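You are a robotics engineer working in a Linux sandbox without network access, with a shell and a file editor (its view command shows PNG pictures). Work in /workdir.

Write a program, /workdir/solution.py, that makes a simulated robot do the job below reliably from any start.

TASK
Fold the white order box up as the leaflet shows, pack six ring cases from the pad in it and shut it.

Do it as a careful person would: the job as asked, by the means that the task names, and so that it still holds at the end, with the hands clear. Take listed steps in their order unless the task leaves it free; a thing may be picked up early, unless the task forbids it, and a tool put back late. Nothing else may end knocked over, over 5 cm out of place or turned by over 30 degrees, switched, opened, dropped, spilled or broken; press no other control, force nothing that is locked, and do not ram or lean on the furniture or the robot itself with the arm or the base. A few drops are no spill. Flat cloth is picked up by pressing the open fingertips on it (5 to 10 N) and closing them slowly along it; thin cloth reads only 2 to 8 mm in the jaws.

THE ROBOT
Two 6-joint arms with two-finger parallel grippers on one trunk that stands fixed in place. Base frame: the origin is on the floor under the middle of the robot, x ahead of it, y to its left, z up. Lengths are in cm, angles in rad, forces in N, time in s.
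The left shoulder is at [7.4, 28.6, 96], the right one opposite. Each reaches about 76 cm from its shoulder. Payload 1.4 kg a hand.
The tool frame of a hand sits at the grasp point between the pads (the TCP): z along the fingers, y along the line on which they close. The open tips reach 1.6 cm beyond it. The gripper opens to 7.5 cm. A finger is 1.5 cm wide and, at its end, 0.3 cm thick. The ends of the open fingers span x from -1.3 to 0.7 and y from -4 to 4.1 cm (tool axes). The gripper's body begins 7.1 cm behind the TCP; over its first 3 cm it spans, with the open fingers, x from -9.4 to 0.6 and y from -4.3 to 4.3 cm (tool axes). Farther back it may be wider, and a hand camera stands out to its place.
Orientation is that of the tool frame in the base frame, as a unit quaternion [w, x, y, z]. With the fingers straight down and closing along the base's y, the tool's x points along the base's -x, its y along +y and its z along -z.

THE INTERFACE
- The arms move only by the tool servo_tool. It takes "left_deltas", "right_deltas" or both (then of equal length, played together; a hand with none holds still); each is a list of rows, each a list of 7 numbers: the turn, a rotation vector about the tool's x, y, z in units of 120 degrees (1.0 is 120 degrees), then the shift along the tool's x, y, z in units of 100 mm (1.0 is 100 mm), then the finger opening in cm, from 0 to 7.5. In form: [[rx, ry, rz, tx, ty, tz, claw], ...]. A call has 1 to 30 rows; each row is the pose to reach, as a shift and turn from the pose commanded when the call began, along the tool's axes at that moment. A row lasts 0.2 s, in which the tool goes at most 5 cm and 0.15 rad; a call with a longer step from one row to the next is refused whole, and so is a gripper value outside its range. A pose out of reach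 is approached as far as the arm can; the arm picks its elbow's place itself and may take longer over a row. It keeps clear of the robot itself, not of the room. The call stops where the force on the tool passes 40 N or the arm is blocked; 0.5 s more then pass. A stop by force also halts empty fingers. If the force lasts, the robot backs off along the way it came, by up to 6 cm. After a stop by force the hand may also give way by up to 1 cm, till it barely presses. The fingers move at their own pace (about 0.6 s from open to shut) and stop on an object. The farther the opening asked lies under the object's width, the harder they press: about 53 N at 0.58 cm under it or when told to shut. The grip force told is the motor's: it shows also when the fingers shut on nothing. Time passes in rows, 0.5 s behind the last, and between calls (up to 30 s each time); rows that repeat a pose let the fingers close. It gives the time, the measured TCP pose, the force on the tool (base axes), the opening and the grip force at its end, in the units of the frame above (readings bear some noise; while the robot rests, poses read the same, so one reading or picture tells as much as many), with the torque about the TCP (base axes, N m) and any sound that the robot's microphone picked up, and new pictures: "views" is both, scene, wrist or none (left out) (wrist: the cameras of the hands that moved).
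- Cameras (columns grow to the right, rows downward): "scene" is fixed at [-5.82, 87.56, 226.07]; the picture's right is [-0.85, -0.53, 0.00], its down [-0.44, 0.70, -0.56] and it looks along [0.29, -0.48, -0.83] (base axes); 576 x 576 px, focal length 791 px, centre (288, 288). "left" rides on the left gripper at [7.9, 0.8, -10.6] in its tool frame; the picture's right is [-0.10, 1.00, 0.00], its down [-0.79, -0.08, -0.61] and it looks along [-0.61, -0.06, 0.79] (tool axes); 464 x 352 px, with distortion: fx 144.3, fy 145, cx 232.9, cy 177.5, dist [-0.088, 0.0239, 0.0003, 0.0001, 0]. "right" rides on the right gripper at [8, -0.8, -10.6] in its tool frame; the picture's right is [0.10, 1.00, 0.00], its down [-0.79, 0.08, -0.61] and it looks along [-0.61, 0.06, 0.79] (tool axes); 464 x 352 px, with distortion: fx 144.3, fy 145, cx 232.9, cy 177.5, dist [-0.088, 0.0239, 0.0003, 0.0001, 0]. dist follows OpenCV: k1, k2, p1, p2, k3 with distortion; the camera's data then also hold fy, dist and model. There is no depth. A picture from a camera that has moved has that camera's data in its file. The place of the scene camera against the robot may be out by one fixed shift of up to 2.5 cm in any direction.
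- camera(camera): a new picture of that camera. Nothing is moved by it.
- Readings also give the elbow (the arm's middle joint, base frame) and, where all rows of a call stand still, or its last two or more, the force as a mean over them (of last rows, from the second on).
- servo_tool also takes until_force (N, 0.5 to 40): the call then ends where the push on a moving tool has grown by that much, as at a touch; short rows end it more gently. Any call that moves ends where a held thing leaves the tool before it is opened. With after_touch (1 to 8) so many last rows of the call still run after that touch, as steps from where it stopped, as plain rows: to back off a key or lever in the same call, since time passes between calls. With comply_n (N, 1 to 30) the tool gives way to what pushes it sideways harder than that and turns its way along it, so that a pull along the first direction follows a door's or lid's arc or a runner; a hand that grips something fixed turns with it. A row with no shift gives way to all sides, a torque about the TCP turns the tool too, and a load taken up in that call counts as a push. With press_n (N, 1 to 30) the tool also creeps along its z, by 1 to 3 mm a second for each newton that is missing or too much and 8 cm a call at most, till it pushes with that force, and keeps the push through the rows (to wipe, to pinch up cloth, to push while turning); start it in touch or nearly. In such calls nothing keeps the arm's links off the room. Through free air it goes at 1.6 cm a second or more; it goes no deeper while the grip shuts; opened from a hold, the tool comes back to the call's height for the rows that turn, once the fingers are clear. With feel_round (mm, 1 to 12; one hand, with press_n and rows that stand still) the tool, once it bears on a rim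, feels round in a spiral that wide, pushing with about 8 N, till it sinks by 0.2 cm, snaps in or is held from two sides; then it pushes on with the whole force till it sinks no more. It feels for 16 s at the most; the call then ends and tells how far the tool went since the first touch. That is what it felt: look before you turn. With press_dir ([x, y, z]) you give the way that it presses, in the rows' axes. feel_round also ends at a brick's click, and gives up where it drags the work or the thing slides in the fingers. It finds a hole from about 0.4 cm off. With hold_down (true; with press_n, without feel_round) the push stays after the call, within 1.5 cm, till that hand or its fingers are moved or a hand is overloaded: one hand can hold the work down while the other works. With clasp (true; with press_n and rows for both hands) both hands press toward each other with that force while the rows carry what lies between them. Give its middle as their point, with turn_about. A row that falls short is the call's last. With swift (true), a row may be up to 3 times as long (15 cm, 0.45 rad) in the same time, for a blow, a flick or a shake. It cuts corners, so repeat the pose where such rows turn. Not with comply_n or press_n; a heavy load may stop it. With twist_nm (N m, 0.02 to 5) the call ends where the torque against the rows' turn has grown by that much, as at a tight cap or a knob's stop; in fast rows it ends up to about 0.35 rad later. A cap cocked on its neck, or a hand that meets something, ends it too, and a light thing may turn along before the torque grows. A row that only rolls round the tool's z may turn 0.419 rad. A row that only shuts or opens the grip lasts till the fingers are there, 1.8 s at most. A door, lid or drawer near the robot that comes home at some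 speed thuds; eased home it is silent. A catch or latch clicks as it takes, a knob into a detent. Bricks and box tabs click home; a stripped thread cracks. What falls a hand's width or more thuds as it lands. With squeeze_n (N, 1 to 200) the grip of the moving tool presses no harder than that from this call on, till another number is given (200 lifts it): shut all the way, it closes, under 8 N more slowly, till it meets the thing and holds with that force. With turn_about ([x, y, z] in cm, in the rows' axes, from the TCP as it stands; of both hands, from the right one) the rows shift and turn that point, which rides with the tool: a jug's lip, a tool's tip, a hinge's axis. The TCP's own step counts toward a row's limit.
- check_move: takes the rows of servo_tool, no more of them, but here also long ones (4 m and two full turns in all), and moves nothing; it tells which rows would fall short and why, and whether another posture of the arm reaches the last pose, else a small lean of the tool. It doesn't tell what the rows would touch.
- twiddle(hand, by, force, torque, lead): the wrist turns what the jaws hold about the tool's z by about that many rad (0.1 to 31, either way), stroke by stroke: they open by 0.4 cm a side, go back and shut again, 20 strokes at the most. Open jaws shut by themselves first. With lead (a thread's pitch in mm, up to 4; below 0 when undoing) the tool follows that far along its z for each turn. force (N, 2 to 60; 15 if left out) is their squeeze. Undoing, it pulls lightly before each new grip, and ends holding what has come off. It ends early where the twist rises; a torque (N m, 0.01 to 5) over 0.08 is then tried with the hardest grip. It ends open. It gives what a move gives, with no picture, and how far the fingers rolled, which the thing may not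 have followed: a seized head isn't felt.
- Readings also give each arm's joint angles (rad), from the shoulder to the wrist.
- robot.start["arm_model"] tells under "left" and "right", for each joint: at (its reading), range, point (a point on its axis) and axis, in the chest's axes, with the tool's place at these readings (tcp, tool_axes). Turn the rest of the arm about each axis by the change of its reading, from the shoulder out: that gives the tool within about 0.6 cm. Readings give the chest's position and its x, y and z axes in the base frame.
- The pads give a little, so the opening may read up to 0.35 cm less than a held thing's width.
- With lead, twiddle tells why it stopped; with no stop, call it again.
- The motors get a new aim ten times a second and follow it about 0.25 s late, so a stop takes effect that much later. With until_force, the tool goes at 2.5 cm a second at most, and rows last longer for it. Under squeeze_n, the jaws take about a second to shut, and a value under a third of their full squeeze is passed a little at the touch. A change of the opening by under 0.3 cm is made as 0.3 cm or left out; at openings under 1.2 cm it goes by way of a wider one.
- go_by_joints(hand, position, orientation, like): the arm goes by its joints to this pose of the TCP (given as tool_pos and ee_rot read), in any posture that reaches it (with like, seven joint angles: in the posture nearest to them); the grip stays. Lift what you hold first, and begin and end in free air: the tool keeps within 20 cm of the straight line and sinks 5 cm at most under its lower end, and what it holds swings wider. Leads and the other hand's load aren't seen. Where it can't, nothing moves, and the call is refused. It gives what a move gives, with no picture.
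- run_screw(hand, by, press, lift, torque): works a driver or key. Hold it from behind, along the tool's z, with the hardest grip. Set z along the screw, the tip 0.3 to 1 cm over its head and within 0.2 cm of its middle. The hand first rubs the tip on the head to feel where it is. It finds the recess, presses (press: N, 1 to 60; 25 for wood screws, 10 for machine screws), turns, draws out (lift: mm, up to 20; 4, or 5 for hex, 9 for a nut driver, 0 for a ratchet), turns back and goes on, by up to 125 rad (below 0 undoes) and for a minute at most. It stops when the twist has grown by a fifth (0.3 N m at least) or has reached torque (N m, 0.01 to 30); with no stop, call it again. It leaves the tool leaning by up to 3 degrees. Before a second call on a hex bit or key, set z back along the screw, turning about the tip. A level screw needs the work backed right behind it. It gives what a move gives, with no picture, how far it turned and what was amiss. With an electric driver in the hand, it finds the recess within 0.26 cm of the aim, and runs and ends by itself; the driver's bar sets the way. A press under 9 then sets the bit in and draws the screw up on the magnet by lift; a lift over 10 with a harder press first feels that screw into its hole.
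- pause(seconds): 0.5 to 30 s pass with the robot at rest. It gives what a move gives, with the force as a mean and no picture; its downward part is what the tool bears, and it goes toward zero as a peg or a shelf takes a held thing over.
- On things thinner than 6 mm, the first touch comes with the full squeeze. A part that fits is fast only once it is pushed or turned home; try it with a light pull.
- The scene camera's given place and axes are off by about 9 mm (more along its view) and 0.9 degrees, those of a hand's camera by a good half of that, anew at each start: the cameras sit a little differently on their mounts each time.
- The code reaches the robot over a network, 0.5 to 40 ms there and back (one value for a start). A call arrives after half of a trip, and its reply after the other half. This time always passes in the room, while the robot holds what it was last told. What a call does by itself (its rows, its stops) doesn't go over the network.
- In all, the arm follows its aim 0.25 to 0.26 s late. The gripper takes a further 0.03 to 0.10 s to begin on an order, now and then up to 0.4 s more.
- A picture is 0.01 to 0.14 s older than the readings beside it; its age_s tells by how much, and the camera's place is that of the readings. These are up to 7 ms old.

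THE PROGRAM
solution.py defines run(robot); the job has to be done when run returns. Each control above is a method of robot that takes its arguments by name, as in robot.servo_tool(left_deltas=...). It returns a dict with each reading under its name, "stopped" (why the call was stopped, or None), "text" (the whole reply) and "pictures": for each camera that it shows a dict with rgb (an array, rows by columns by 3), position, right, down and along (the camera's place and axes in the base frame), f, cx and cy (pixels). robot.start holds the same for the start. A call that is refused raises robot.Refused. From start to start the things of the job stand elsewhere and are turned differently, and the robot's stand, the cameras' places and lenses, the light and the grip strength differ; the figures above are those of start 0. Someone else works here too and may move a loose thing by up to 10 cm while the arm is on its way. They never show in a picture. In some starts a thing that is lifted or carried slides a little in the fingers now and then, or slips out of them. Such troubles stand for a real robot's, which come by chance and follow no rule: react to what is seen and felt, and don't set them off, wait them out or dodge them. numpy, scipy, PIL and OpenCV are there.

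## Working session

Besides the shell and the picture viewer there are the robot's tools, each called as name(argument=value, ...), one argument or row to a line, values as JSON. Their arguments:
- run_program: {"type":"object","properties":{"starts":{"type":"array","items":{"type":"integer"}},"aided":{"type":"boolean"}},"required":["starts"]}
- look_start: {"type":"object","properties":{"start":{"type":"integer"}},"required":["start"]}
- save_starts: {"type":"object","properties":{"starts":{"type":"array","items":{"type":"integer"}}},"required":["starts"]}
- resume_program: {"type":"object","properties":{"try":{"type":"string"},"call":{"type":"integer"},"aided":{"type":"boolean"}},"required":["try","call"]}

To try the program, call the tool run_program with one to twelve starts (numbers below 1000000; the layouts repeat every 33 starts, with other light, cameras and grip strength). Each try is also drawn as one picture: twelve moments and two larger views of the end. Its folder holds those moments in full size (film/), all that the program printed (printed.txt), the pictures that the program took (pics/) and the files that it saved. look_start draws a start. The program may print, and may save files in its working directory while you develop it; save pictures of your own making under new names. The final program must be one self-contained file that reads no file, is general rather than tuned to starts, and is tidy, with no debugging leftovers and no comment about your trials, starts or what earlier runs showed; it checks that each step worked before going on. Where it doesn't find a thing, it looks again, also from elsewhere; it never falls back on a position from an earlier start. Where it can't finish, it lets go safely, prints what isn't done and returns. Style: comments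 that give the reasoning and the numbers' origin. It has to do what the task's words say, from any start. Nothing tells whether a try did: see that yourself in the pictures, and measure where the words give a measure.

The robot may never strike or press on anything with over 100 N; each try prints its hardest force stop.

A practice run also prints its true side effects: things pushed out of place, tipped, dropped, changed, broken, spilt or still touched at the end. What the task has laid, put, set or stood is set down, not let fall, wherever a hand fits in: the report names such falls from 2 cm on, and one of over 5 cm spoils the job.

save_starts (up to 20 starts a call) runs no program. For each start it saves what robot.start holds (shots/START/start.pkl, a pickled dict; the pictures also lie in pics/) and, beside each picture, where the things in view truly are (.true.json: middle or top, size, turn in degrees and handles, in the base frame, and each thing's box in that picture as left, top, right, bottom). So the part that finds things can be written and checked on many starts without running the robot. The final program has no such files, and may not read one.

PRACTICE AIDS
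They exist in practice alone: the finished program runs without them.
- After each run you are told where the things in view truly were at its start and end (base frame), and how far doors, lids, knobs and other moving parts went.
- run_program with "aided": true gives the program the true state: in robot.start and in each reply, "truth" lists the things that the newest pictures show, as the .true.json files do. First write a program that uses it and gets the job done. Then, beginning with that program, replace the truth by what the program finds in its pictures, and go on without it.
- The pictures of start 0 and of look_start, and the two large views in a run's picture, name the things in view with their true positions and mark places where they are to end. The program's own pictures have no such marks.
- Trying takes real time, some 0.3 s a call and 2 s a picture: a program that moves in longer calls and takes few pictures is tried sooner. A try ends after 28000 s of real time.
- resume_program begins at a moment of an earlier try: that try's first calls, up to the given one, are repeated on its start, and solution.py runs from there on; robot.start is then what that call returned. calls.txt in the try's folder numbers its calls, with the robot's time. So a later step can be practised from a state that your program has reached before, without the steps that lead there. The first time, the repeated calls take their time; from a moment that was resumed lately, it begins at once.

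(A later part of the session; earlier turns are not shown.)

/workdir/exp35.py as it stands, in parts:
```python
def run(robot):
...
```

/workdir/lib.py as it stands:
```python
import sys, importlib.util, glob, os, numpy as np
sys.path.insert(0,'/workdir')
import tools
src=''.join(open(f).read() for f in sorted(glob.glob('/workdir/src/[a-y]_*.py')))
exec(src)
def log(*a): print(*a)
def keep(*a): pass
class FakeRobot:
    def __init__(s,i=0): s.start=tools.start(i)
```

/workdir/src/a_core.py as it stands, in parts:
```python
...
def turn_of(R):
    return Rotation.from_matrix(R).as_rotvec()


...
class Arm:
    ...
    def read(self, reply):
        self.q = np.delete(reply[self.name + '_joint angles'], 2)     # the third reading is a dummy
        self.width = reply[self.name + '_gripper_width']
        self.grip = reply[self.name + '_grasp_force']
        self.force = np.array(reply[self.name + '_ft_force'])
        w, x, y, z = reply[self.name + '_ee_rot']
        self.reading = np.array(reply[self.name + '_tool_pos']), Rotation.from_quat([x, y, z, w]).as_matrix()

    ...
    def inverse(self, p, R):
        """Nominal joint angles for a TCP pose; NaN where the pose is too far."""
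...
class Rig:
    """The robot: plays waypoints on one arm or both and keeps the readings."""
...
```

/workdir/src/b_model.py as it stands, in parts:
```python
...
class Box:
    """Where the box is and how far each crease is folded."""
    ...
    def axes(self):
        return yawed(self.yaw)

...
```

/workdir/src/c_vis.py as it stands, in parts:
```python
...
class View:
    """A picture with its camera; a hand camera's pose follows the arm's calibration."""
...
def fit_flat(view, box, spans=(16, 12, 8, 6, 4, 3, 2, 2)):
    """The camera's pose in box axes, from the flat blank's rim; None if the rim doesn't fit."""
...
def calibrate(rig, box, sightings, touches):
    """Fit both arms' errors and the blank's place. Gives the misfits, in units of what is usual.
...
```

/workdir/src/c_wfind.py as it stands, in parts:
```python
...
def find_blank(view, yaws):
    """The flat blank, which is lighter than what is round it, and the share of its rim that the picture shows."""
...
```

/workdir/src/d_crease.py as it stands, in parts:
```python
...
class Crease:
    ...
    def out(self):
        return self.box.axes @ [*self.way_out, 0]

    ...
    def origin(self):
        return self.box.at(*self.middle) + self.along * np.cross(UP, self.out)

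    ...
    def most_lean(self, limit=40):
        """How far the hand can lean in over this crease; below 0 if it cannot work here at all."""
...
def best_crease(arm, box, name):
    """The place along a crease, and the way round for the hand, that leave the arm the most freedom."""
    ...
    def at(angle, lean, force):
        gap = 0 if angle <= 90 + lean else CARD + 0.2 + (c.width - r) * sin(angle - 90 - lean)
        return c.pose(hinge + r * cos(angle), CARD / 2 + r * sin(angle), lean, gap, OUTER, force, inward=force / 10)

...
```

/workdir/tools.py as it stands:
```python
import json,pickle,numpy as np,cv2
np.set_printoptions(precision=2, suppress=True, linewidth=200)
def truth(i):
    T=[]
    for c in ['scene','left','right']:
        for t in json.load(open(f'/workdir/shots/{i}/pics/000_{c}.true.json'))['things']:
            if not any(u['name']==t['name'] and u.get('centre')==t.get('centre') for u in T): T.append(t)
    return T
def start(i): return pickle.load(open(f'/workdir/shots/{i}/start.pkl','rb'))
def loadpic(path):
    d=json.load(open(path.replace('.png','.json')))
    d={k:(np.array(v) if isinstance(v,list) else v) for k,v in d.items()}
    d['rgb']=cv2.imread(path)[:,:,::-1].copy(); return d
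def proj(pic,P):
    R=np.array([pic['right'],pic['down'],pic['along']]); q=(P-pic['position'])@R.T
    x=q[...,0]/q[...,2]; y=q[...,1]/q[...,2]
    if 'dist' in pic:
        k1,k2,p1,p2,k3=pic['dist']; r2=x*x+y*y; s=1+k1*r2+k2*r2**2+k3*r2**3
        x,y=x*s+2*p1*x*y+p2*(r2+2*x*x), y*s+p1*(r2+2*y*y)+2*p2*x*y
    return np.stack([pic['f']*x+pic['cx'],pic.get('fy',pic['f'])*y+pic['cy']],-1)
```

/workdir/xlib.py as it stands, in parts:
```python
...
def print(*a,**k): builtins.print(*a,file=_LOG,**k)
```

```bash
cd /workdir; grep -n -A12 "^def trace\b\|^def trace2\|^def trace(" runs/083_start11/solution.py | cut -c1-220; cat mock.py | head -80
```

```text
1092:def trace2(rig, arm, box, way, n=1, c=None, **k):
1093-    for i in range(0, len(way), n if TRACE[0] else len(way)):
1094-        ok = rig.move(arm, *way[i:i + (n if TRACE[0] else len(way))], **k)
1095-        if TRACE[0] or not ok:
1096-            b = true_box(rig, Box(box.x, box.y, box.yaw, box.angles))
1097-            ch = Box(0, 0, 0, {k: v for k, v in b.angles.items() if abs(v - box.angles[k]) > 1.5})
1098-            log('    ', (np.array(c.now()) if c else box.local(arm.tip()[0])).round(1), 'w', arm.width, 'g', arm.grip, 'F', arm.force.round(0), brief(ch), 'mv', (b.at(0, 0) - box.at(0, 0))[:2].round(1), b.yaw - box.
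1099-        if not ok: return False
1100-    return True
1101:def trace(rig, c, way, n=1, **k): return trace2(rig, c.arm, c.box, way, n, c, **k)
1102-def dev_resume(rig, box, run):
1103-    more = load_state(rig, run)
1104-    for arm in rig.arms: arm.lost = True; rig.fly(arm, arm.sent)
1105-    sync(rig, box, 'resume')
1106-    return more
1107-def pad_limit(pad, x, half=15.5, room=4):
1108-    P = np.concatenate([np.linspace(a, b, 30) for a, b in zip(pad, np.roll(pad, -1, 0))])
1109-    P = P[abs(P[:, 0] - x) < half]
1110-    return P[:, 1].max() + 18.85 + room if len(P) else -99
1111-def overview(rig, box, arm):
1112-    """one picture of the whole blank, so that the truth lists all panels"""
1113-    rig.fly(arm, survey_poses(arm, box, 1)[0]); dev_look(rig, box, arm, 'overview')
"""kinematic mock with a crude renderer: python3 mock.py START -> catches python errors"""
import sys, os, copy, numpy as np, importlib.util
sys.path.insert(0,'/workdir')
import tools
from scipy.spatial.transform import Rotation as Rot
os.makedirs('/workdir/tmp/mock',exist_ok=True); os.chdir('/workdir/tmp/mock')
spec=importlib.util.spec_from_file_location('sol','/workdir/solution.py'); S=importlib.util.module_from_spec(spec); spec.loader.exec_module(S)
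class Refused(Exception): pass
class Robot:
    Refused=Refused
    def __init__(s,i):
        s.start=tools.start(i); s.start['truth']=tools.truth(i); s.r=dict(s.start); s.arm={h:S.Arm(h,s.start) for h in('left','right')}
        s.r['stopped']=None; s.r['text']=''; s.calls=0; s.pics=0; s.checks=0
    def set(s,h,q):
        a=s.arm[h]; a.q=q; p,R,_=a.forward(q); s.r[h+'_joint angles']=list(np.insert(q,2,0)); s.r[h+'_tool_pos']=list(p); q=Rot.from_matrix(R).as_quat(); s.r[h+'_ee_rot']=[q[3],*q[:3]]
    def servo_tool(s,**k):
        s.calls+=1; n=0
        for h in('left','right'):
            if h+'_deltas' in k:
                a=s.arm[h]; p0,R0,_=a.forward(a.q); rows=np.array(k[h+'_deltas']); assert 1<=len(rows)<=30 and np.isfinite(rows).all(); n=len(rows)
                pl,Rl=p0,R0
                for r in rows:
                    p=p0+R0@r[3:6]*10; R=R0@S.turn(r[:3]*np.radians(120))
                    assert np.linalg.norm(p-pl)<=5 and np.linalg.norm(S.turn_of(Rl.T@R))<=.15,'step'
                    pl,Rl=p,R
                s.set(h,a.inverse(p,R)); s.r[h+'_gripper_width']=r[6]
                if 'HOOK' in dir(S): S.HOOK(s,h,rows)
        s.r['t']=round(s.r['t']+n*.2+.5,1)
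        return dict(s.r)
    def camera(s,camera): s.pics+=1; return {k:s.r[k] for k in('pictures','truth','text','stopped')}
    def go_by_joints(s,hand,position,orientation,like):
        s.set(hand,np.delete(like,2)); return dict(s.r)
    def check_move(s,**k):
        import coll
        s.checks+=1
        for h in('left','right'):
            if h+'_deltas' in k:
                a=s.arm[h]; o='left' if h=='right' else 'right'; p0,R0,_=a.forward(a.q); assert len(k[h+'_deltas'])<=30
                for r in np.array(k[h+'_deltas']):
                    q=a.inverse(p0+R0@r[3:6]*10,R0@S.turn(r[:3]*np.radians(120)))
                    g,b=coll.gap(a,np.r_[q,r[6]],s.arm[o],np.r_[s.arm[o].q,s.r[o+'_gripper_width']])
                    if g<0 or b<0:
                        if 'V' in os.environ: print('short',h,round(g,1),round(b,1))
                        return {**s.r,'text':'would fall short'}
        return dict(s.r)
    def pause(s,seconds): return dict(s.r)
if __name__=='__main__':
  for i in map(int,sys.argv[1:]):
    R=Robot(i); S.run(R); print(i,'calls',R.calls,'t',R.r['t'])
```

View /workdir/start0/pics/000_scene.png

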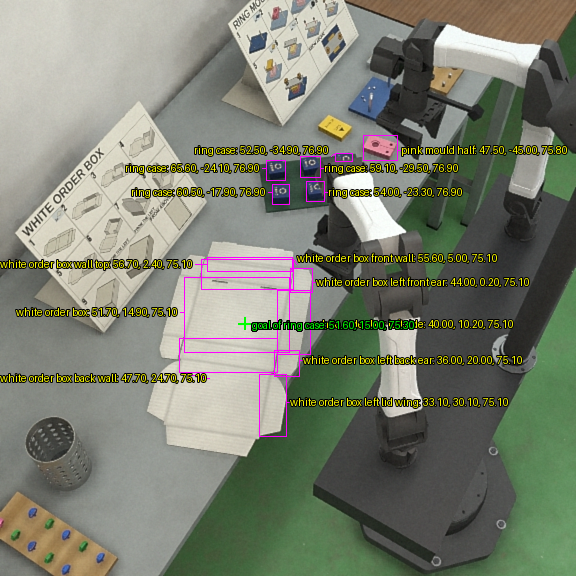

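```bash
cd /workdir; cat >> data.py <<'EOF'
def load_kept(run):
    """[(tag, views, est box, true box, seen, cases)], rig"""
    st=int(run.split('start')[1]); rig=Rig(FakeRobot(st%33)); out=[]
    with open(f'/workdir/runs/{run}/kept.pkl','rb') as f:
        while True:
            try: tag,vs,est,true,seen,cases=pickle.load(f)[:6]
            except EOFError: break
            views=[]
            for data,R,p,nudge,name in vs:
                v=View(data); v.R,v.p,v.nudge=R,p,nudge; v.arm=name and getattr(rig,name); views.append(v)
            out.append((tag,views,est and Box(*est),true and Box(*true),seen,cases))
    return out,rig
EOF
cat > t50.py <<'EOF'
exec(open('/workdir/data.py').read())
import sys
for s in sys.argv[1:]:
    K,rig=load_kept('085_start'+s)
    for tag,views,est,true,seen,cases in K:
        if tag!='survey': continue
        print(s,'est',round(est.x,1),round(est.y,1),round(est.yaw,1),'true',true.x,true.y,true.yaw)
        line=''
        for v in views:
            b,sh=find_blank(v,true.yaw+np.arange(-10,11,2.5)); f=fit_flat(v,b)
            if f:
                dp=est.at(*f[1])-v.p; dr=np.degrees(turn_of(v.R@(est.axes@f[0]).T))
                line+=' %s%.2f/%.1f/%.1f'%(v.arm.name[0],sh,abs(dp).max(),abs(dr).max())
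            else: line+=' %s%.2f-(%.0f)'%(v.arm.name[0],sh,np.hypot(b.x-est.x,b.y-est.y))
        print('   ',line)
EOF
python3 t50.py 34 46 47 50 52 62
```

```text
34 est 44.1 18.5 -10.9 true 43.7 18.3 -11.0
     r0.54/0.0/0.8 r0.65/0.5/0.4 r0.77/0.1/0.3 r0.47/0.0/0.2 r0.43-(3) r0.46-(13) r0.88/0.2/0.1 r0.68/0.1/0.2 l0.81/0.1/0.6 l0.58/0.1/0.4 l0.66/0.2/0.3 l0.75/0.0/0.1 l0.46-(7) l0.45/0.1/0.5 l0.76/0.2/0.4 l0.71/0.8/0.4
34 est 44.1 18.6 -11.1 true 43.7 18.3 -11.0
     r0.56/0.3/0.8 r0.73/0.2/0.3 r0.79/0.1/0.3 r0.59/0.1/0.1 r0.55-(10) r0.54/0.0/0.4 r0.89/0.1/0.2 r0.70/0.0/0.2 l0.79/0.3/0.8 l0.58/0.2/0.7 l0.66/0.1/0.5 l0.43-(26) l0.66/0.1/0.4 l0.45-(7) l0.74/0.3/0.4 l0.70/0.8/0.2
34 est 44.0 18.5 -10.9 true 43.7 18.3 -11.0
     r0.56/0.3/0.8 r0.73/0.4/0.2 r0.75/0.1/0.2 r0.63/0.1/0.0 r0.55-(11) r0.46-(16) r0.90/0.1/0.2 r0.70/0.1/0.3 l0.80/0.1/0.9 l0.58/0.1/0.4 l0.36/0.1/0.1 l0.79/0.1/0.1 l0.45-(7) l0.44/0.2/0.6 l0.76/0.2/0.3 l0.73/0.8/0.5
46 est 50.4 8.4 0.5 true 49.3 8.0 1.0
     r0.79/0.1/0.7 r0.75/0.2/0.4 r0.57/0.1/0.5 r0.38/0.1/0.5 r0.73/0.1/0.2 r0.68/0.2/0.4 r0.68/0.1/0.3 r0.67/0.1/0.1 l0.76/1.0/0.2 l0.56/0.8/0.8 l0.46/0.2/0.3 l0.60/1.3/0.2 l0.65/0.4/0.3 l0.58/0.1/0.4 l0.56-(8) l0.45/0.7/0.9
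47 est 47.6 34.3 -13.7 true 47.5 34.2 -14.0
     r0.45/0.1/3.9 r0.35-(34) r0.40/1.0/2.8 r0.36-(38) r0.49-(18) r0.43-(17) r0.51/0.3/3.0 r0.36/1.0/3.0 l0.68/0.5/0.3 l0.60/0.2/0.2 l0.41/0.1/0.3 l0.69/0.2/0.3 l0.73/0.1/0.1 l0.61/0.2/0.4 l0.59/0.1/0.1 l0.79/0.2/0.3
47 est 47.8 34.3 -14.1 true 47.5 34.2 -14.0
     r0.42/0.1/1.2 r0.34-(37) r0.34-(39) r0.60/0.1/0.3 r0.50/0.1/0.2 r0.54/0.2/0.1 r0.70/0.1/0.0 r0.40/0.6/0.1 l0.69/0.2/0.4 l0.56/0.1/0.3 l0.63/0.2/0.4 l0.46/0.2/0.4 l0.65/0.1/0.3 l0.65/0.1/0.2 l0.59/0.1/0.1 l0.73/0.2/0.7
50 est 51.3 13.5 -172.2 true 51.0 13.5 -172.0
     r0.45-(15) r0.81/0.4/0.8 r0.45/0.7/0.2 r0.54/0.8/0.7 r0.67/0.1/0.2 r0.66/0.4/0.3 r0.45/1.0/2.2 r0.84/0.5/0.7 l0.78/0.9/0.9 l0.65/0.6/0.5 l0.61/0.5/0.6 l0.43/0.4/0.6 l0.59/0.7/1.3 l0.73/0.2/0.7 l0.70/0.2/1.2 l0.69/0.2/0.8
50 est 51.1 13.5 -172.6 true 51.0 13.5 -172.0
     r0.58/0.5/1.2 r0.78/0.4/0.1 r0.54/0.2/0.4 r0.69/0.1/0.2 r0.65/0.2/0.2 r0.50/0.9/1.6 r0.70/0.3/1.0 r0.74/0.7/0.5 l0.77/0.3/0.4 l0.76/0.2/0.3 l0.57/0.1/0.3 l0.46/0.1/0.3 l0.64/0.1/0.2 l0.57/0.2/0.3 l0.61/0.1/0.2 l0.47-(11)
50 est 51.1 13.4 -172.2 true 51.0 13.5 -172.0
     r0.49/20.7/9.7 r0.76/0.5/0.4 r0.64/0.2/0.4 r0.50/0.3/0.5 r0.70/0.1/0.3 r0.67/0.1/0.3 r0.86/0.1/0.0 r0.70/0.8/0.4 l0.79/0.3/0.3 l0.77/0.1/0.1 l0.58/0.2/0.2 l0.69/0.2/0.3 l0.54/0.3/0.4 l0.73/0.1/0.2 l0.59/0.2/0.3 l0.49/0.3/0.5
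52 est 39.1 27.8 -16.0 true 38.9 27.6 -16.0
     r0.46/0.3/1.2 r0.75/0.1/0.4 r0.78/0.5/0.4 r0.52-(0) r0.40-(20) r0.37-(31) r0.87/0.1/0.3 r0.85/0.1/0.2 l0.83/0.2/0.4 l0.74/0.1/0.3 l0.57/0.0/0.4 l0.50/0.4/0.7 l0.73/0.1/0.3 l0.70/0.1/0.2 l0.76/0.0/0.3 l0.77/0.0/0.3
52 est 39.1 27.9 -16.4 true 38.9 27.6 -16.0
     r0.48/0.4/0.9 r0.65/0.2/0.3 r0.70/0.2/0.2 r0.50/0.2/0.2 r0.49-(17) r0.42/0.2/0.2 r0.91/0.1/0.3 r0.69/0.1/0.4 l0.83/0.3/0.4 l0.74/0.1/0.3 l0.57/0.2/0.5 l0.51/0.2/0.6 l0.74/0.1/0.5 l0.72/0.0/0.2 l0.76/0.0/0.2 l0.77/0.0/0.2
62 est 52.3 26.5 15.5 true 50.3 25.1 16.0
     r0.66/8.0/1.0 r0.44-(16) r0.48-(6) r0.36-(2) r0.54/7.0/0.9 r0.51-(9) r0.51/7.7/0.8 r0.84/7.3/0.5 l0.75/0.0/0.4 l0.65/0.1/0.4 l0.45/0.1/0.3 l0.81/0.2/0.4 l0.81/0.1/0.1 l0.56/0.2/0.1 l0.73/0.2/0.0 l0.44-(11)
62 est 50.6 25.2 15.5 true 50.3 25.1 16.0
     r0.63/0.2/0.7 r0.77/0.4/0.5 r0.55/0.3/0.1 r0.57/0.3/0.6 r0.63/0.1/0.2 r0.73/0.1/0.3 r0.77/0.0/0.2 r0.53/0.2/0.1 l0.75/0.1/0.4 l0.55/0.3/0.3 l0.64/0.0/0.3 l0.51/0.1/0.2 l0.64/0.0/0.3 l0.63/0.1/0.2 l0.42-(16) l0.53-(7)
```

```bash
cd /workdir; ls runs/085_start46 runs/085_start46/pics | head -30; cat runs/085_start46/pics/$(ls runs/085_start46/pics | grep json | head -2 | tail -1) | head -c 700; echo; cat tools.py | head -30; cut -c1-150 runs/085_start46/calls.txt | tail -8
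```

```text
runs/085_start46:
calls.txt
film
film.png
kept.pkl
log.txt
pics
printed.txt
solution.py

runs/085_start46/pics:
000_left.json
000_left.png
000_right.json
000_right.png
000_scene.json
000_scene.png
003_scene.json
003_scene.png
004_right.json
004_right.png
007_right.json
007_right.png
011_right.json
011_right.png
014_right.json
014_right.png
018_right.json
018_right.png
021_right.json
{"position": [12.65, -52.28, 109.28], "right": [-0.0959, 0.9953, -0.0163], "down": [0.7875, 0.086, 0.6103], "along": [0.6089, 0.0457, -0.792], "f": 144.3, "cx": 232.9, "cy": 177.5, "fy": 145.0, "dist": [-0.088, 0.0239, 0.0003, 0.0001, 0], "model": "radial", "age_s": 0.091}
import json,pickle,numpy as np,cv2
np.set_printoptions(precision=2, suppress=True, linewidth=200)
def truth(i):
    T=[]
    for c in ['scene','left','right']:
        for t in json.load(open(f'/workdir/shots/{i}/pics/000_{c}.true.json'))['things']:
            if not any(u['name']==t['name'] and u.get('centre')==t.get('centre') for u in T): T.append(t)
    return T
def start(i): return pickle.load(open(f'/workdir/shots/{i}/start.pkl','rb'))
def loadpic(path):
    d=json.load(open(path.replace('.png','.json')))
    d={k:(np.array(v) if isinstance(v,list) else v) for k,v in d.items()}
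    d['rgb']=cv2.imread(path)[:,:,::-1].copy(); return d
def proj(pic,P):
    R=np.array([pic['right'],pic['down'],pic['along']]); q=(P-pic['position'])@R.T
    x=q[...,0]/q[...,2]; y=q[...,1]/q[...,2]
    if 'dist' in pic:
        k1,k2,p1,p2,k3=pic['dist']; r2=x*x+y*y; s=1+k1*r2+k2*r2**2+k3*r2**3
        x,y=x*s+2*p1*x*y+p2*(r2+2*x*x), y*s+p1*(r2+2*y*y)+2*p2*x*y
    return np.stack([pic['f']*x+pic['cx'],pic.get('fy',pic['f'])*y+pic['cy']],-1)
50 49.6 s check_move
51 51.4 s servo_tool
52 51.4 s camera
53 53.0 s check_move
54 56.0 s servo_tool
55 58.5 s servo_tool
56 60.0 s servo_tool
57 62.8 s servo_tool
```

save_starts(
  starts=[46,53],
)

```text
shots/46: start.pkl, pics/000_scene.true.json, pics/000_right.true.json, pics/000_left.true.json
shots/53: start.pkl, pics/000_scene.true.json, pics/000_right.true.json, pics/000_left.true.json
```

```bash
cd /workdir; cat > t51.py <<'EOF'
exec(open('/workdir/data.py').read())
import sys,time
def restore(K,rig,s):
    st=tools.start(s); ref={a.name:None for a in rig.arms}
    r0=Rig(type('R',(),{'start':st}))
    for a in r0.arms: ref[a.name]=View(st['pictures'][a.name],a).on_tool
    for tag,views,*_ in K:
        for v in views:
            if not v.arm: continue
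            w=View(v.data); Rt=w.R@ref[v.arm.name][0].T; pt=w.p-Rt@ref[v.arm.name][1]
            v.q=v.arm.inverse(pt,Rt); v.on_tool=ref[v.arm.name]
if __name__=='__main__':
  for s in sys.argv[1:]:
    K,rig=load_kept('085_start'+s); restore(K,rig,int(s))
    tag,views,est,true,seen,cases=K[0]
    S=[(v,f) for v in views if (f:=fit_flat(v,est))]
    for rep in range(2):
        t=time.time(); m=calibrate(rig,est,S,[]); n=len(S)
        print(s,n,round(time.time()-t,1),round(est.x-true.x,2),round(est.y-true.y,2))
    print(np.c_[m[:6*n].reshape(n,6).round(1),np.array([v.q for v,_ in S]).round(1)]); print(m[6*n:].reshape(2,-1).round(1))
EOF
python3 t51.py 46 34
```

```text
46 16 1.6 0.84 0.14
46 16 0.9 0.37 0.2
[[ 2.   1.9  1.4  0.3  1.1  1.  -0.3  0.   1.7  1.5  1.6 -0.3]
 [ 0.2  0.5  1.5  0.1  0.9  2.9  0.1  0.7  1.4  0.9  1.1 -1.9]
 [ 2.1  1.1  0.6  0.6  0.1  0.8  1.   1.2  0.6  1.   2.  -1.3]
 [ 0.8  0.8  1.1  0.6  0.1  1.1  0.7  0.6  1.7  0.5  2.  -1.3]
 [ 1.   0.4  0.6  0.3  0.   0.7  0.6  0.1  2.2  0.5  1.6 -0. ]
 [ 0.3  2.   0.7  0.3  1.4  0.2  0.6  0.8  1.2  1.1  1.6  0. ]
 [ 1.3  0.9  1.5  0.2  1.   0.8  0.4  0.6  1.7  0.6  1.2  1.2]
 [ 0.2  0.4  0.3  0.5  0.3  0.6  1.1  0.7  1.4  0.9  2.   1.9]
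 [ 0.3  1.1  0.3  1.   1.4  1.5 -0.3  0.   1.7  1.5  1.6 -0.3]
 [ 1.4  0.5  1.5  0.   1.4  1.8  0.2  0.7  1.3  0.9  1.1 -1.9]
 [ 0.4  0.2  0.1  0.2  2.   0.3  0.8  0.6  1.6  0.6  2.  -1.3]
 [ 0.2  0.9  0.2  1.5  1.3  0.6  0.1  0.1  2.3  0.4  1.5 -0.8]
 [ 0.8  0.1  0.   1.1  0.7  0.4  0.7  0.6  1.3  1.3  1.6 -0. ]
 [ 0.4  0.5  0.2  1.   0.   0.   0.7  1.1  0.6  1.4  1.6  1.5]
 [ 9.2 13.7  0.9 11.2  6.4 21.9  0.6  0.1  2.1  0.6  1.7  1.7]
 [ 0.7  0.6  1.   1.5  1.1  1.2  1.1  0.7  1.3  0.9  2.   1.9]]
[[0.4 0.7 0.2 1.1 0.9 0.4 0.  0.  0.  0.9 1.  0.1 0.6 0.3 0.1 0.2 0.5 1.9]
 [0.3 1.2 0.5 0.6 0.8 0.3 0.  0.  0.  0.3 0.2 0.1 1.7 0.2 1.1 0.2 0.5 0.1]]
34 15 1.5 0.25 0.21
34 15 0.3 0.25 0.21
[[ 3.1  2.6  1.   0.   0.6  1.1 -0.3  0.   1.7  1.5  1.6 -0.3]
 [ 0.3  0.2  1.7  0.4  1.4  3.6  0.2  0.6  1.5  0.9  1.1 -1.9]
 [ 1.7  0.2  0.4  0.   1.1  1.2  1.1  1.1  0.7  1.   1.9 -1.3]
 [ 0.5  0.5  0.1  0.2  0.1  0.6  0.9  0.5  1.8  0.5  2.  -1.3]
 [ 0.5  1.1  0.1  0.2  0.3  0.3  0.9  1.1  0.6  1.4  1.6 -0. ]
 [ 0.1  0.1  0.9  0.1  0.1  1.   0.6  0.5  1.8  0.5  1.2  1.2]
 [ 1.3  0.1  0.7  0.5  0.5  0.4  0.9  1.1  0.7  1.   1.2  1.3]
 [ 1.7  1.2  0.5  0.2  0.5  0.4 -0.3  0.   1.7  1.5  1.6 -0.3]
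 [ 1.6  1.3  1.2  0.2  0.5  1.   0.1  0.8  1.1  1.4  1.3 -1.9]
 [ 0.5  0.4  0.3  0.4  1.9  0.3 -0.1 -0.1  2.2  0.7  1.4 -1.8]
 [ 0.8  0.1  0.4  0.4  0.3  0.1  0.3  0.4  1.9  0.8  1.6 -0. ]
 [ 2.1  0.2  1.3  0.4  0.3  1.7 -0.2  0.1  2.4  0.4  1.2  1.2]
 [ 0.8  1.4  0.7  1.   0.6  0.9 -0.1  0.8  1.3  1.3  1.3  1.3]
 [ 2.4  0.1  0.9  1.1  0.3  4.1  0.7 -0.1  2.2  0.7  1.7  1.8]
 [ 3.   1.2  0.1  0.1  0.1  8.6  1.   0.8  1.1  1.4  1.9  1.9]]
[[0.5 1.5 0.6 0.7 0.7 0.1 0.  0.  0.  0.2 1.  0.  0.8 0.3 0.6 0.2 0.5 0.8]
 [0.3 2.5 0.1 0.1 1.  0.3 0.  0.  0.  0.7 0.6 0.  0.  0.8 0.5 0.2 0.5 1. ]]
```

```bash
cd /workdir; cat > t52.py <<'EOF'
exec(open('/workdir/data.py').read())
names=set()
for i in range(33):
    T=tools.truth(i); names|={t['name'] for t in T}
    b=next(t for t in T if t['name']=='white order box')
    pink=[t for t in T if t['name']=='pink mould half']
    cs=np.array([t['centre'][:2] for t in T if t['name']=='ring case'])
    cy=[t['yaw'] for t in T if t['name']=='ring case']
    print(i,'e',pink and round(pink[0]['centre'][0]-12.5),'box',b['centre'][:2],b['yaw'],'cases',len(cs),'x',cs[:,0].min(),cs[:,0].max(),'y',cs[:,1].min(),cs[:,1].max(),'yaw',round(np.median((np.array(cy)+45)%90-45)))
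print([n for n in names if not n.startswith('white order box')])
EOF
python3 t52.py
```

```text
0 e 35 box [51.7, 14.9] 22.0 cases 6 x 47.4 65.6 y -34.9 -17.9 yaw 41
1 e 20 box [43.7, 18.3] -11.0 cases 6 x 26.9 41.9 y -23.9 -5.2 yaw -26
2 e 30 box [48.9, 20.7] 40.0 cases 6 x 38.6 53.3 y -26.5 -7.7 yaw -24
3 e 30 box [53.7, 19.2] 19.0 cases 6 x 41.2 59.9 y -25.8 -10.2 yaw 33
4 e 30 box [47.7, 14.3] 18.0 cases 6 x 39.8 56.5 y -29.2 -10.9 yaw -35
5 e 25 box [42.0, 21.0] 7.0 cases 6 x 41.9 59.6 y -22.8 -5.2 yaw -40
6 e 20 box [43.8, 23.0] -12.0 cases 6 x 35.3 53.3 y -11.6 -0.9 yaw -8
7 e [] box [41.9, 16.0] -8.0 cases 6 x 38.9 57.2 y -24.7 -13.4 yaw 14
8 e [] box [38.3, 5.5] -14.0 cases 6 x 31.0 47.9 y -37.8 -19.6 yaw 41
9 e 25 box [41.2, 10.5] -13.0 cases 6 x 33.7 43.3 y -33.4 -15.7 yaw -4
10 e [] box [49.3, 23.0] 36.0 cases 6 x 41.9 54.1 y -23.2 -4.7 yaw -13
11 e [] box [46.7, 11.7] 11.0 cases 6 x 36.8 49.6 y -32.8 -14.2 yaw -16
12 e 30 box [51.4, 8.5] 10.0 cases 6 x 43.8 62.6 y -31.5 -16.6 yaw -26
13 e [] box [49.3, 8.0] 1.0 cases 6 x 46.1 57.7 y -37.2 -18.8 yaw -11
14 e 30 box [47.5, 34.2] -14.0 cases 6 x 40.4 58.7 y -14.9 2.0 yaw -37
15 e [] box [47.4, 26.8] 7.0 cases 6 x 42.7 59.7 y -18.6 -0.4 yaw -37
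16 e 30 box [43.8, 14.2] -15.0 cases 6 x 39.0 49.5 y -28.4 -10.4 yaw 11
17 e 30 box [51.0, 13.5] -172.0 cases 6 x 43.6 61.1 y -38.3 -29.0 yaw -3
18 e 30 box [46.9, 17.0] 26.0 cases 6 x 41.1 59.2 y -31.9 -14.8 yaw 38
19 e 20 box [38.9, 27.6] -16.0 cases 6 x 34.9 47.1 y -25.0 -6.5 yaw -13
20 e 30 box [44.5, 17.7] -12.0 cases 6 x 49.1 66.5 y -22.7 -4.8 yaw -2
21 e [] box [45.3, 12.1] 25.0 cases 6 x 45.5 62.9 y -28.0 -19.0 yaw -1
22 e 20 box [36.9, 17.6] -1.0 cases 6 x 30.8 49.5 y -24.4 -8.8 yaw -29
23 e [] box [42.6, 5.2] 20.0 cases 6 x 45.8 58.1 y -35.6 -17.1 yaw 17
24 e [] box [32.6, 19.7] 18.0 cases 6 x 40.2 51.3 y -24.5 -6.3 yaw 13
25 e 25 box [41.2, 8.0] 13.0 cases 6 x 37.8 55.2 y -26.0 -17.3 yaw -1
26 e [] box [45.1, 12.9] -13.0 cases 6 x 41.2 59.9 y -23.7 -10.8 yaw 20
27 e [] box [48.9, 23.2] -17.0 cases 6 x 45.3 63.1 y -24.8 -7.3 yaw -38
28 e 30 box [47.5, 6.0] 22.0 cases 6 x 45.7 62.8 y -28.6 -20.2 yaw 1
29 e [] box [50.3, 25.1] 16.0 cases 6 x 44.7 63.5 y -14.9 -0.5 yaw -23
30 e 30 box [46.6, 16.0] 19.0 cases 6 x 42.8 60.1 y -34.0 -16.0 yaw -38
31 e 25 box [40.8, 15.2] 35.0 cases 6 x 35.0 53.5 y -21.7 -9.6 yaw 17
32 e 25 box [39.9, 22.5] 18.0 cases 6 x 31.1 49.9 y -13.4 0.5 yaw 24
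['thumb nut', 'ring case', 'mould clamp', 'yellow mould half', 'brass core', 'fittings board', 'pad', 'locating pin', 'pink mould half', 'spacer']
```

```bash
cd /workdir; cat > t53.py <<'EOF'
exec(open('/workdir/data.py').read())
EDGE={i:e for e,l in {35:[0,10,27,29],20:[1,6,8,19,22,24],25:[5,9,25,31,32,7,23,26],30:[2,3,4,11,12,13,14,15,16,17,18,20,21,28,30]}.items() for i in l}
if __name__=='__main__':
  rig=Rig(FakeRobot(0))
  for i in range(33):
    b=next(t for t in tools.truth(i) if t['name']=='white order box'); box=Box(*b['centre'][:2],b['yaw'])
    out=[]
    for n in ('left side','right side'):
        for arm in rig.arms:
            c=best_crease(arm,box,n); out.append('%s%s x%.0f L%d'%(n[0],arm.name[0].upper(),c.origin[0],c.most_lean(58)))
    print(i,EDGE[i],' | '.join(out))
EOF
python3 t53.py
```

```text
0 35 lL x40 L30 | lR x44 L2 | rL x61 L-1 | rR x61 L-1
1 20 lL x34 L40 | lR x33 L-1 | rL x54 L58 | rR x54 L-1
2 30 lL x38 L44 | lR x41 L-1 | rL x53 L58 | rR x57 L-1
3 30 lL x42 L26 | lR x44 L-1 | rL x63 L-1 | rR x63 L-1
4 30 lL x37 L36 | lR x40 L2 | rL x56 L58 | rR x57 L-1
5 25 lL x31 L48 | lR x33 L-1 | rL x52 L58 | rR x52 L-1
6 20 lL x34 L40 | lR x34 L-1 | rL x54 L58 | rR x54 L-1
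7 25 lL x32 L42 | lR x32 L-1 | rL x52 L58 | rR x52 L-1
8 20 lL x30 L42 | lR x27 L38 | rL x49 L58 | rR x47 L-1
9 25 lL x32 L40 | lR x30 L20 | rL x51 L58 | rR x51 L-1
10 35 lL x38 L40 | lR x41 L-1 | rL x55 L-1 | rR x58 L-1
11 30 lL x36 L36 | lR x38 L6 | rL x56 L58 | rR x57 L-1
12 30 lL x41 L24 | lR x42 L4 | rL x61 L-1 | rR x61 L-1
13 30 lL x39 L30 | lR x39 L8 | rL x59 L-1 | rR x59 L-1
14 30 lL x36 L40 | lR x38 L-1 | rL x56 L58 | rR x57 L-1
15 30 lL x37 L38 | lR x37 L-1 | rL x57 L-1 | rR x57 L-1
16 30 lL x34 L38 | lR x34 L-1 | rL x54 L-1 | rR x54 L-1
17 30 lL x61 L-1 | lR x61 L-1 | rL x40 L32 | rR x42 L-1
18 30 lL x36 L42 | lR x40 L6 | rL x54 L58 | rR x56 L-1
19 20 lL x29 L52 | lR x29 L-1 | rL x49 L58 | rR x49 L-1
20 30 lL x35 L38 | lR x34 L-1 | rL x54 L-1 | rR x54 L-1
21 30 lL x34 L44 | lR x38 L14 | rL x52 L58 | rR x54 L-1
22 20 lL x27 L54 | lR x27 L6 | rL x47 L58 | rR x47 L-1
23 25 lL x31 L44 | lR x35 L26 | rL x50 L58 | rR x52 L-1
24 20 lL x23 L58 | lR x24 L10 | rL x42 L58 | rR x42 L-1
25 25 lL x30 L44 | lR x32 L22 | rL x50 L58 | rR x51 L-1
26 25 lL x35 L34 | lR x35 L-1 | rL x55 L-1 | rR x55 L-1
27 35 lL x39 L34 | lR x39 L-1 | rL x59 L-1 | rR x59 L-1
28 30 lL x36 L34 | lR x40 L18 | rL x55 L-1 | rR x57 L-1
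29 35 lL x39 L36 | lR x41 L-1 | rL x60 L-1 | rR x60 L-1
30 30 lL x35 L40 | lR x39 L0 | rL x55 L58 | rR x56 L-1
31 25 lL x30 L58 | lR x35 L14 | rL x49 L58 | rR x49 L-1
32 25 lL x29 L52 | lR x32 L-1 | rL x50 L58 | rR x50 L-1
```

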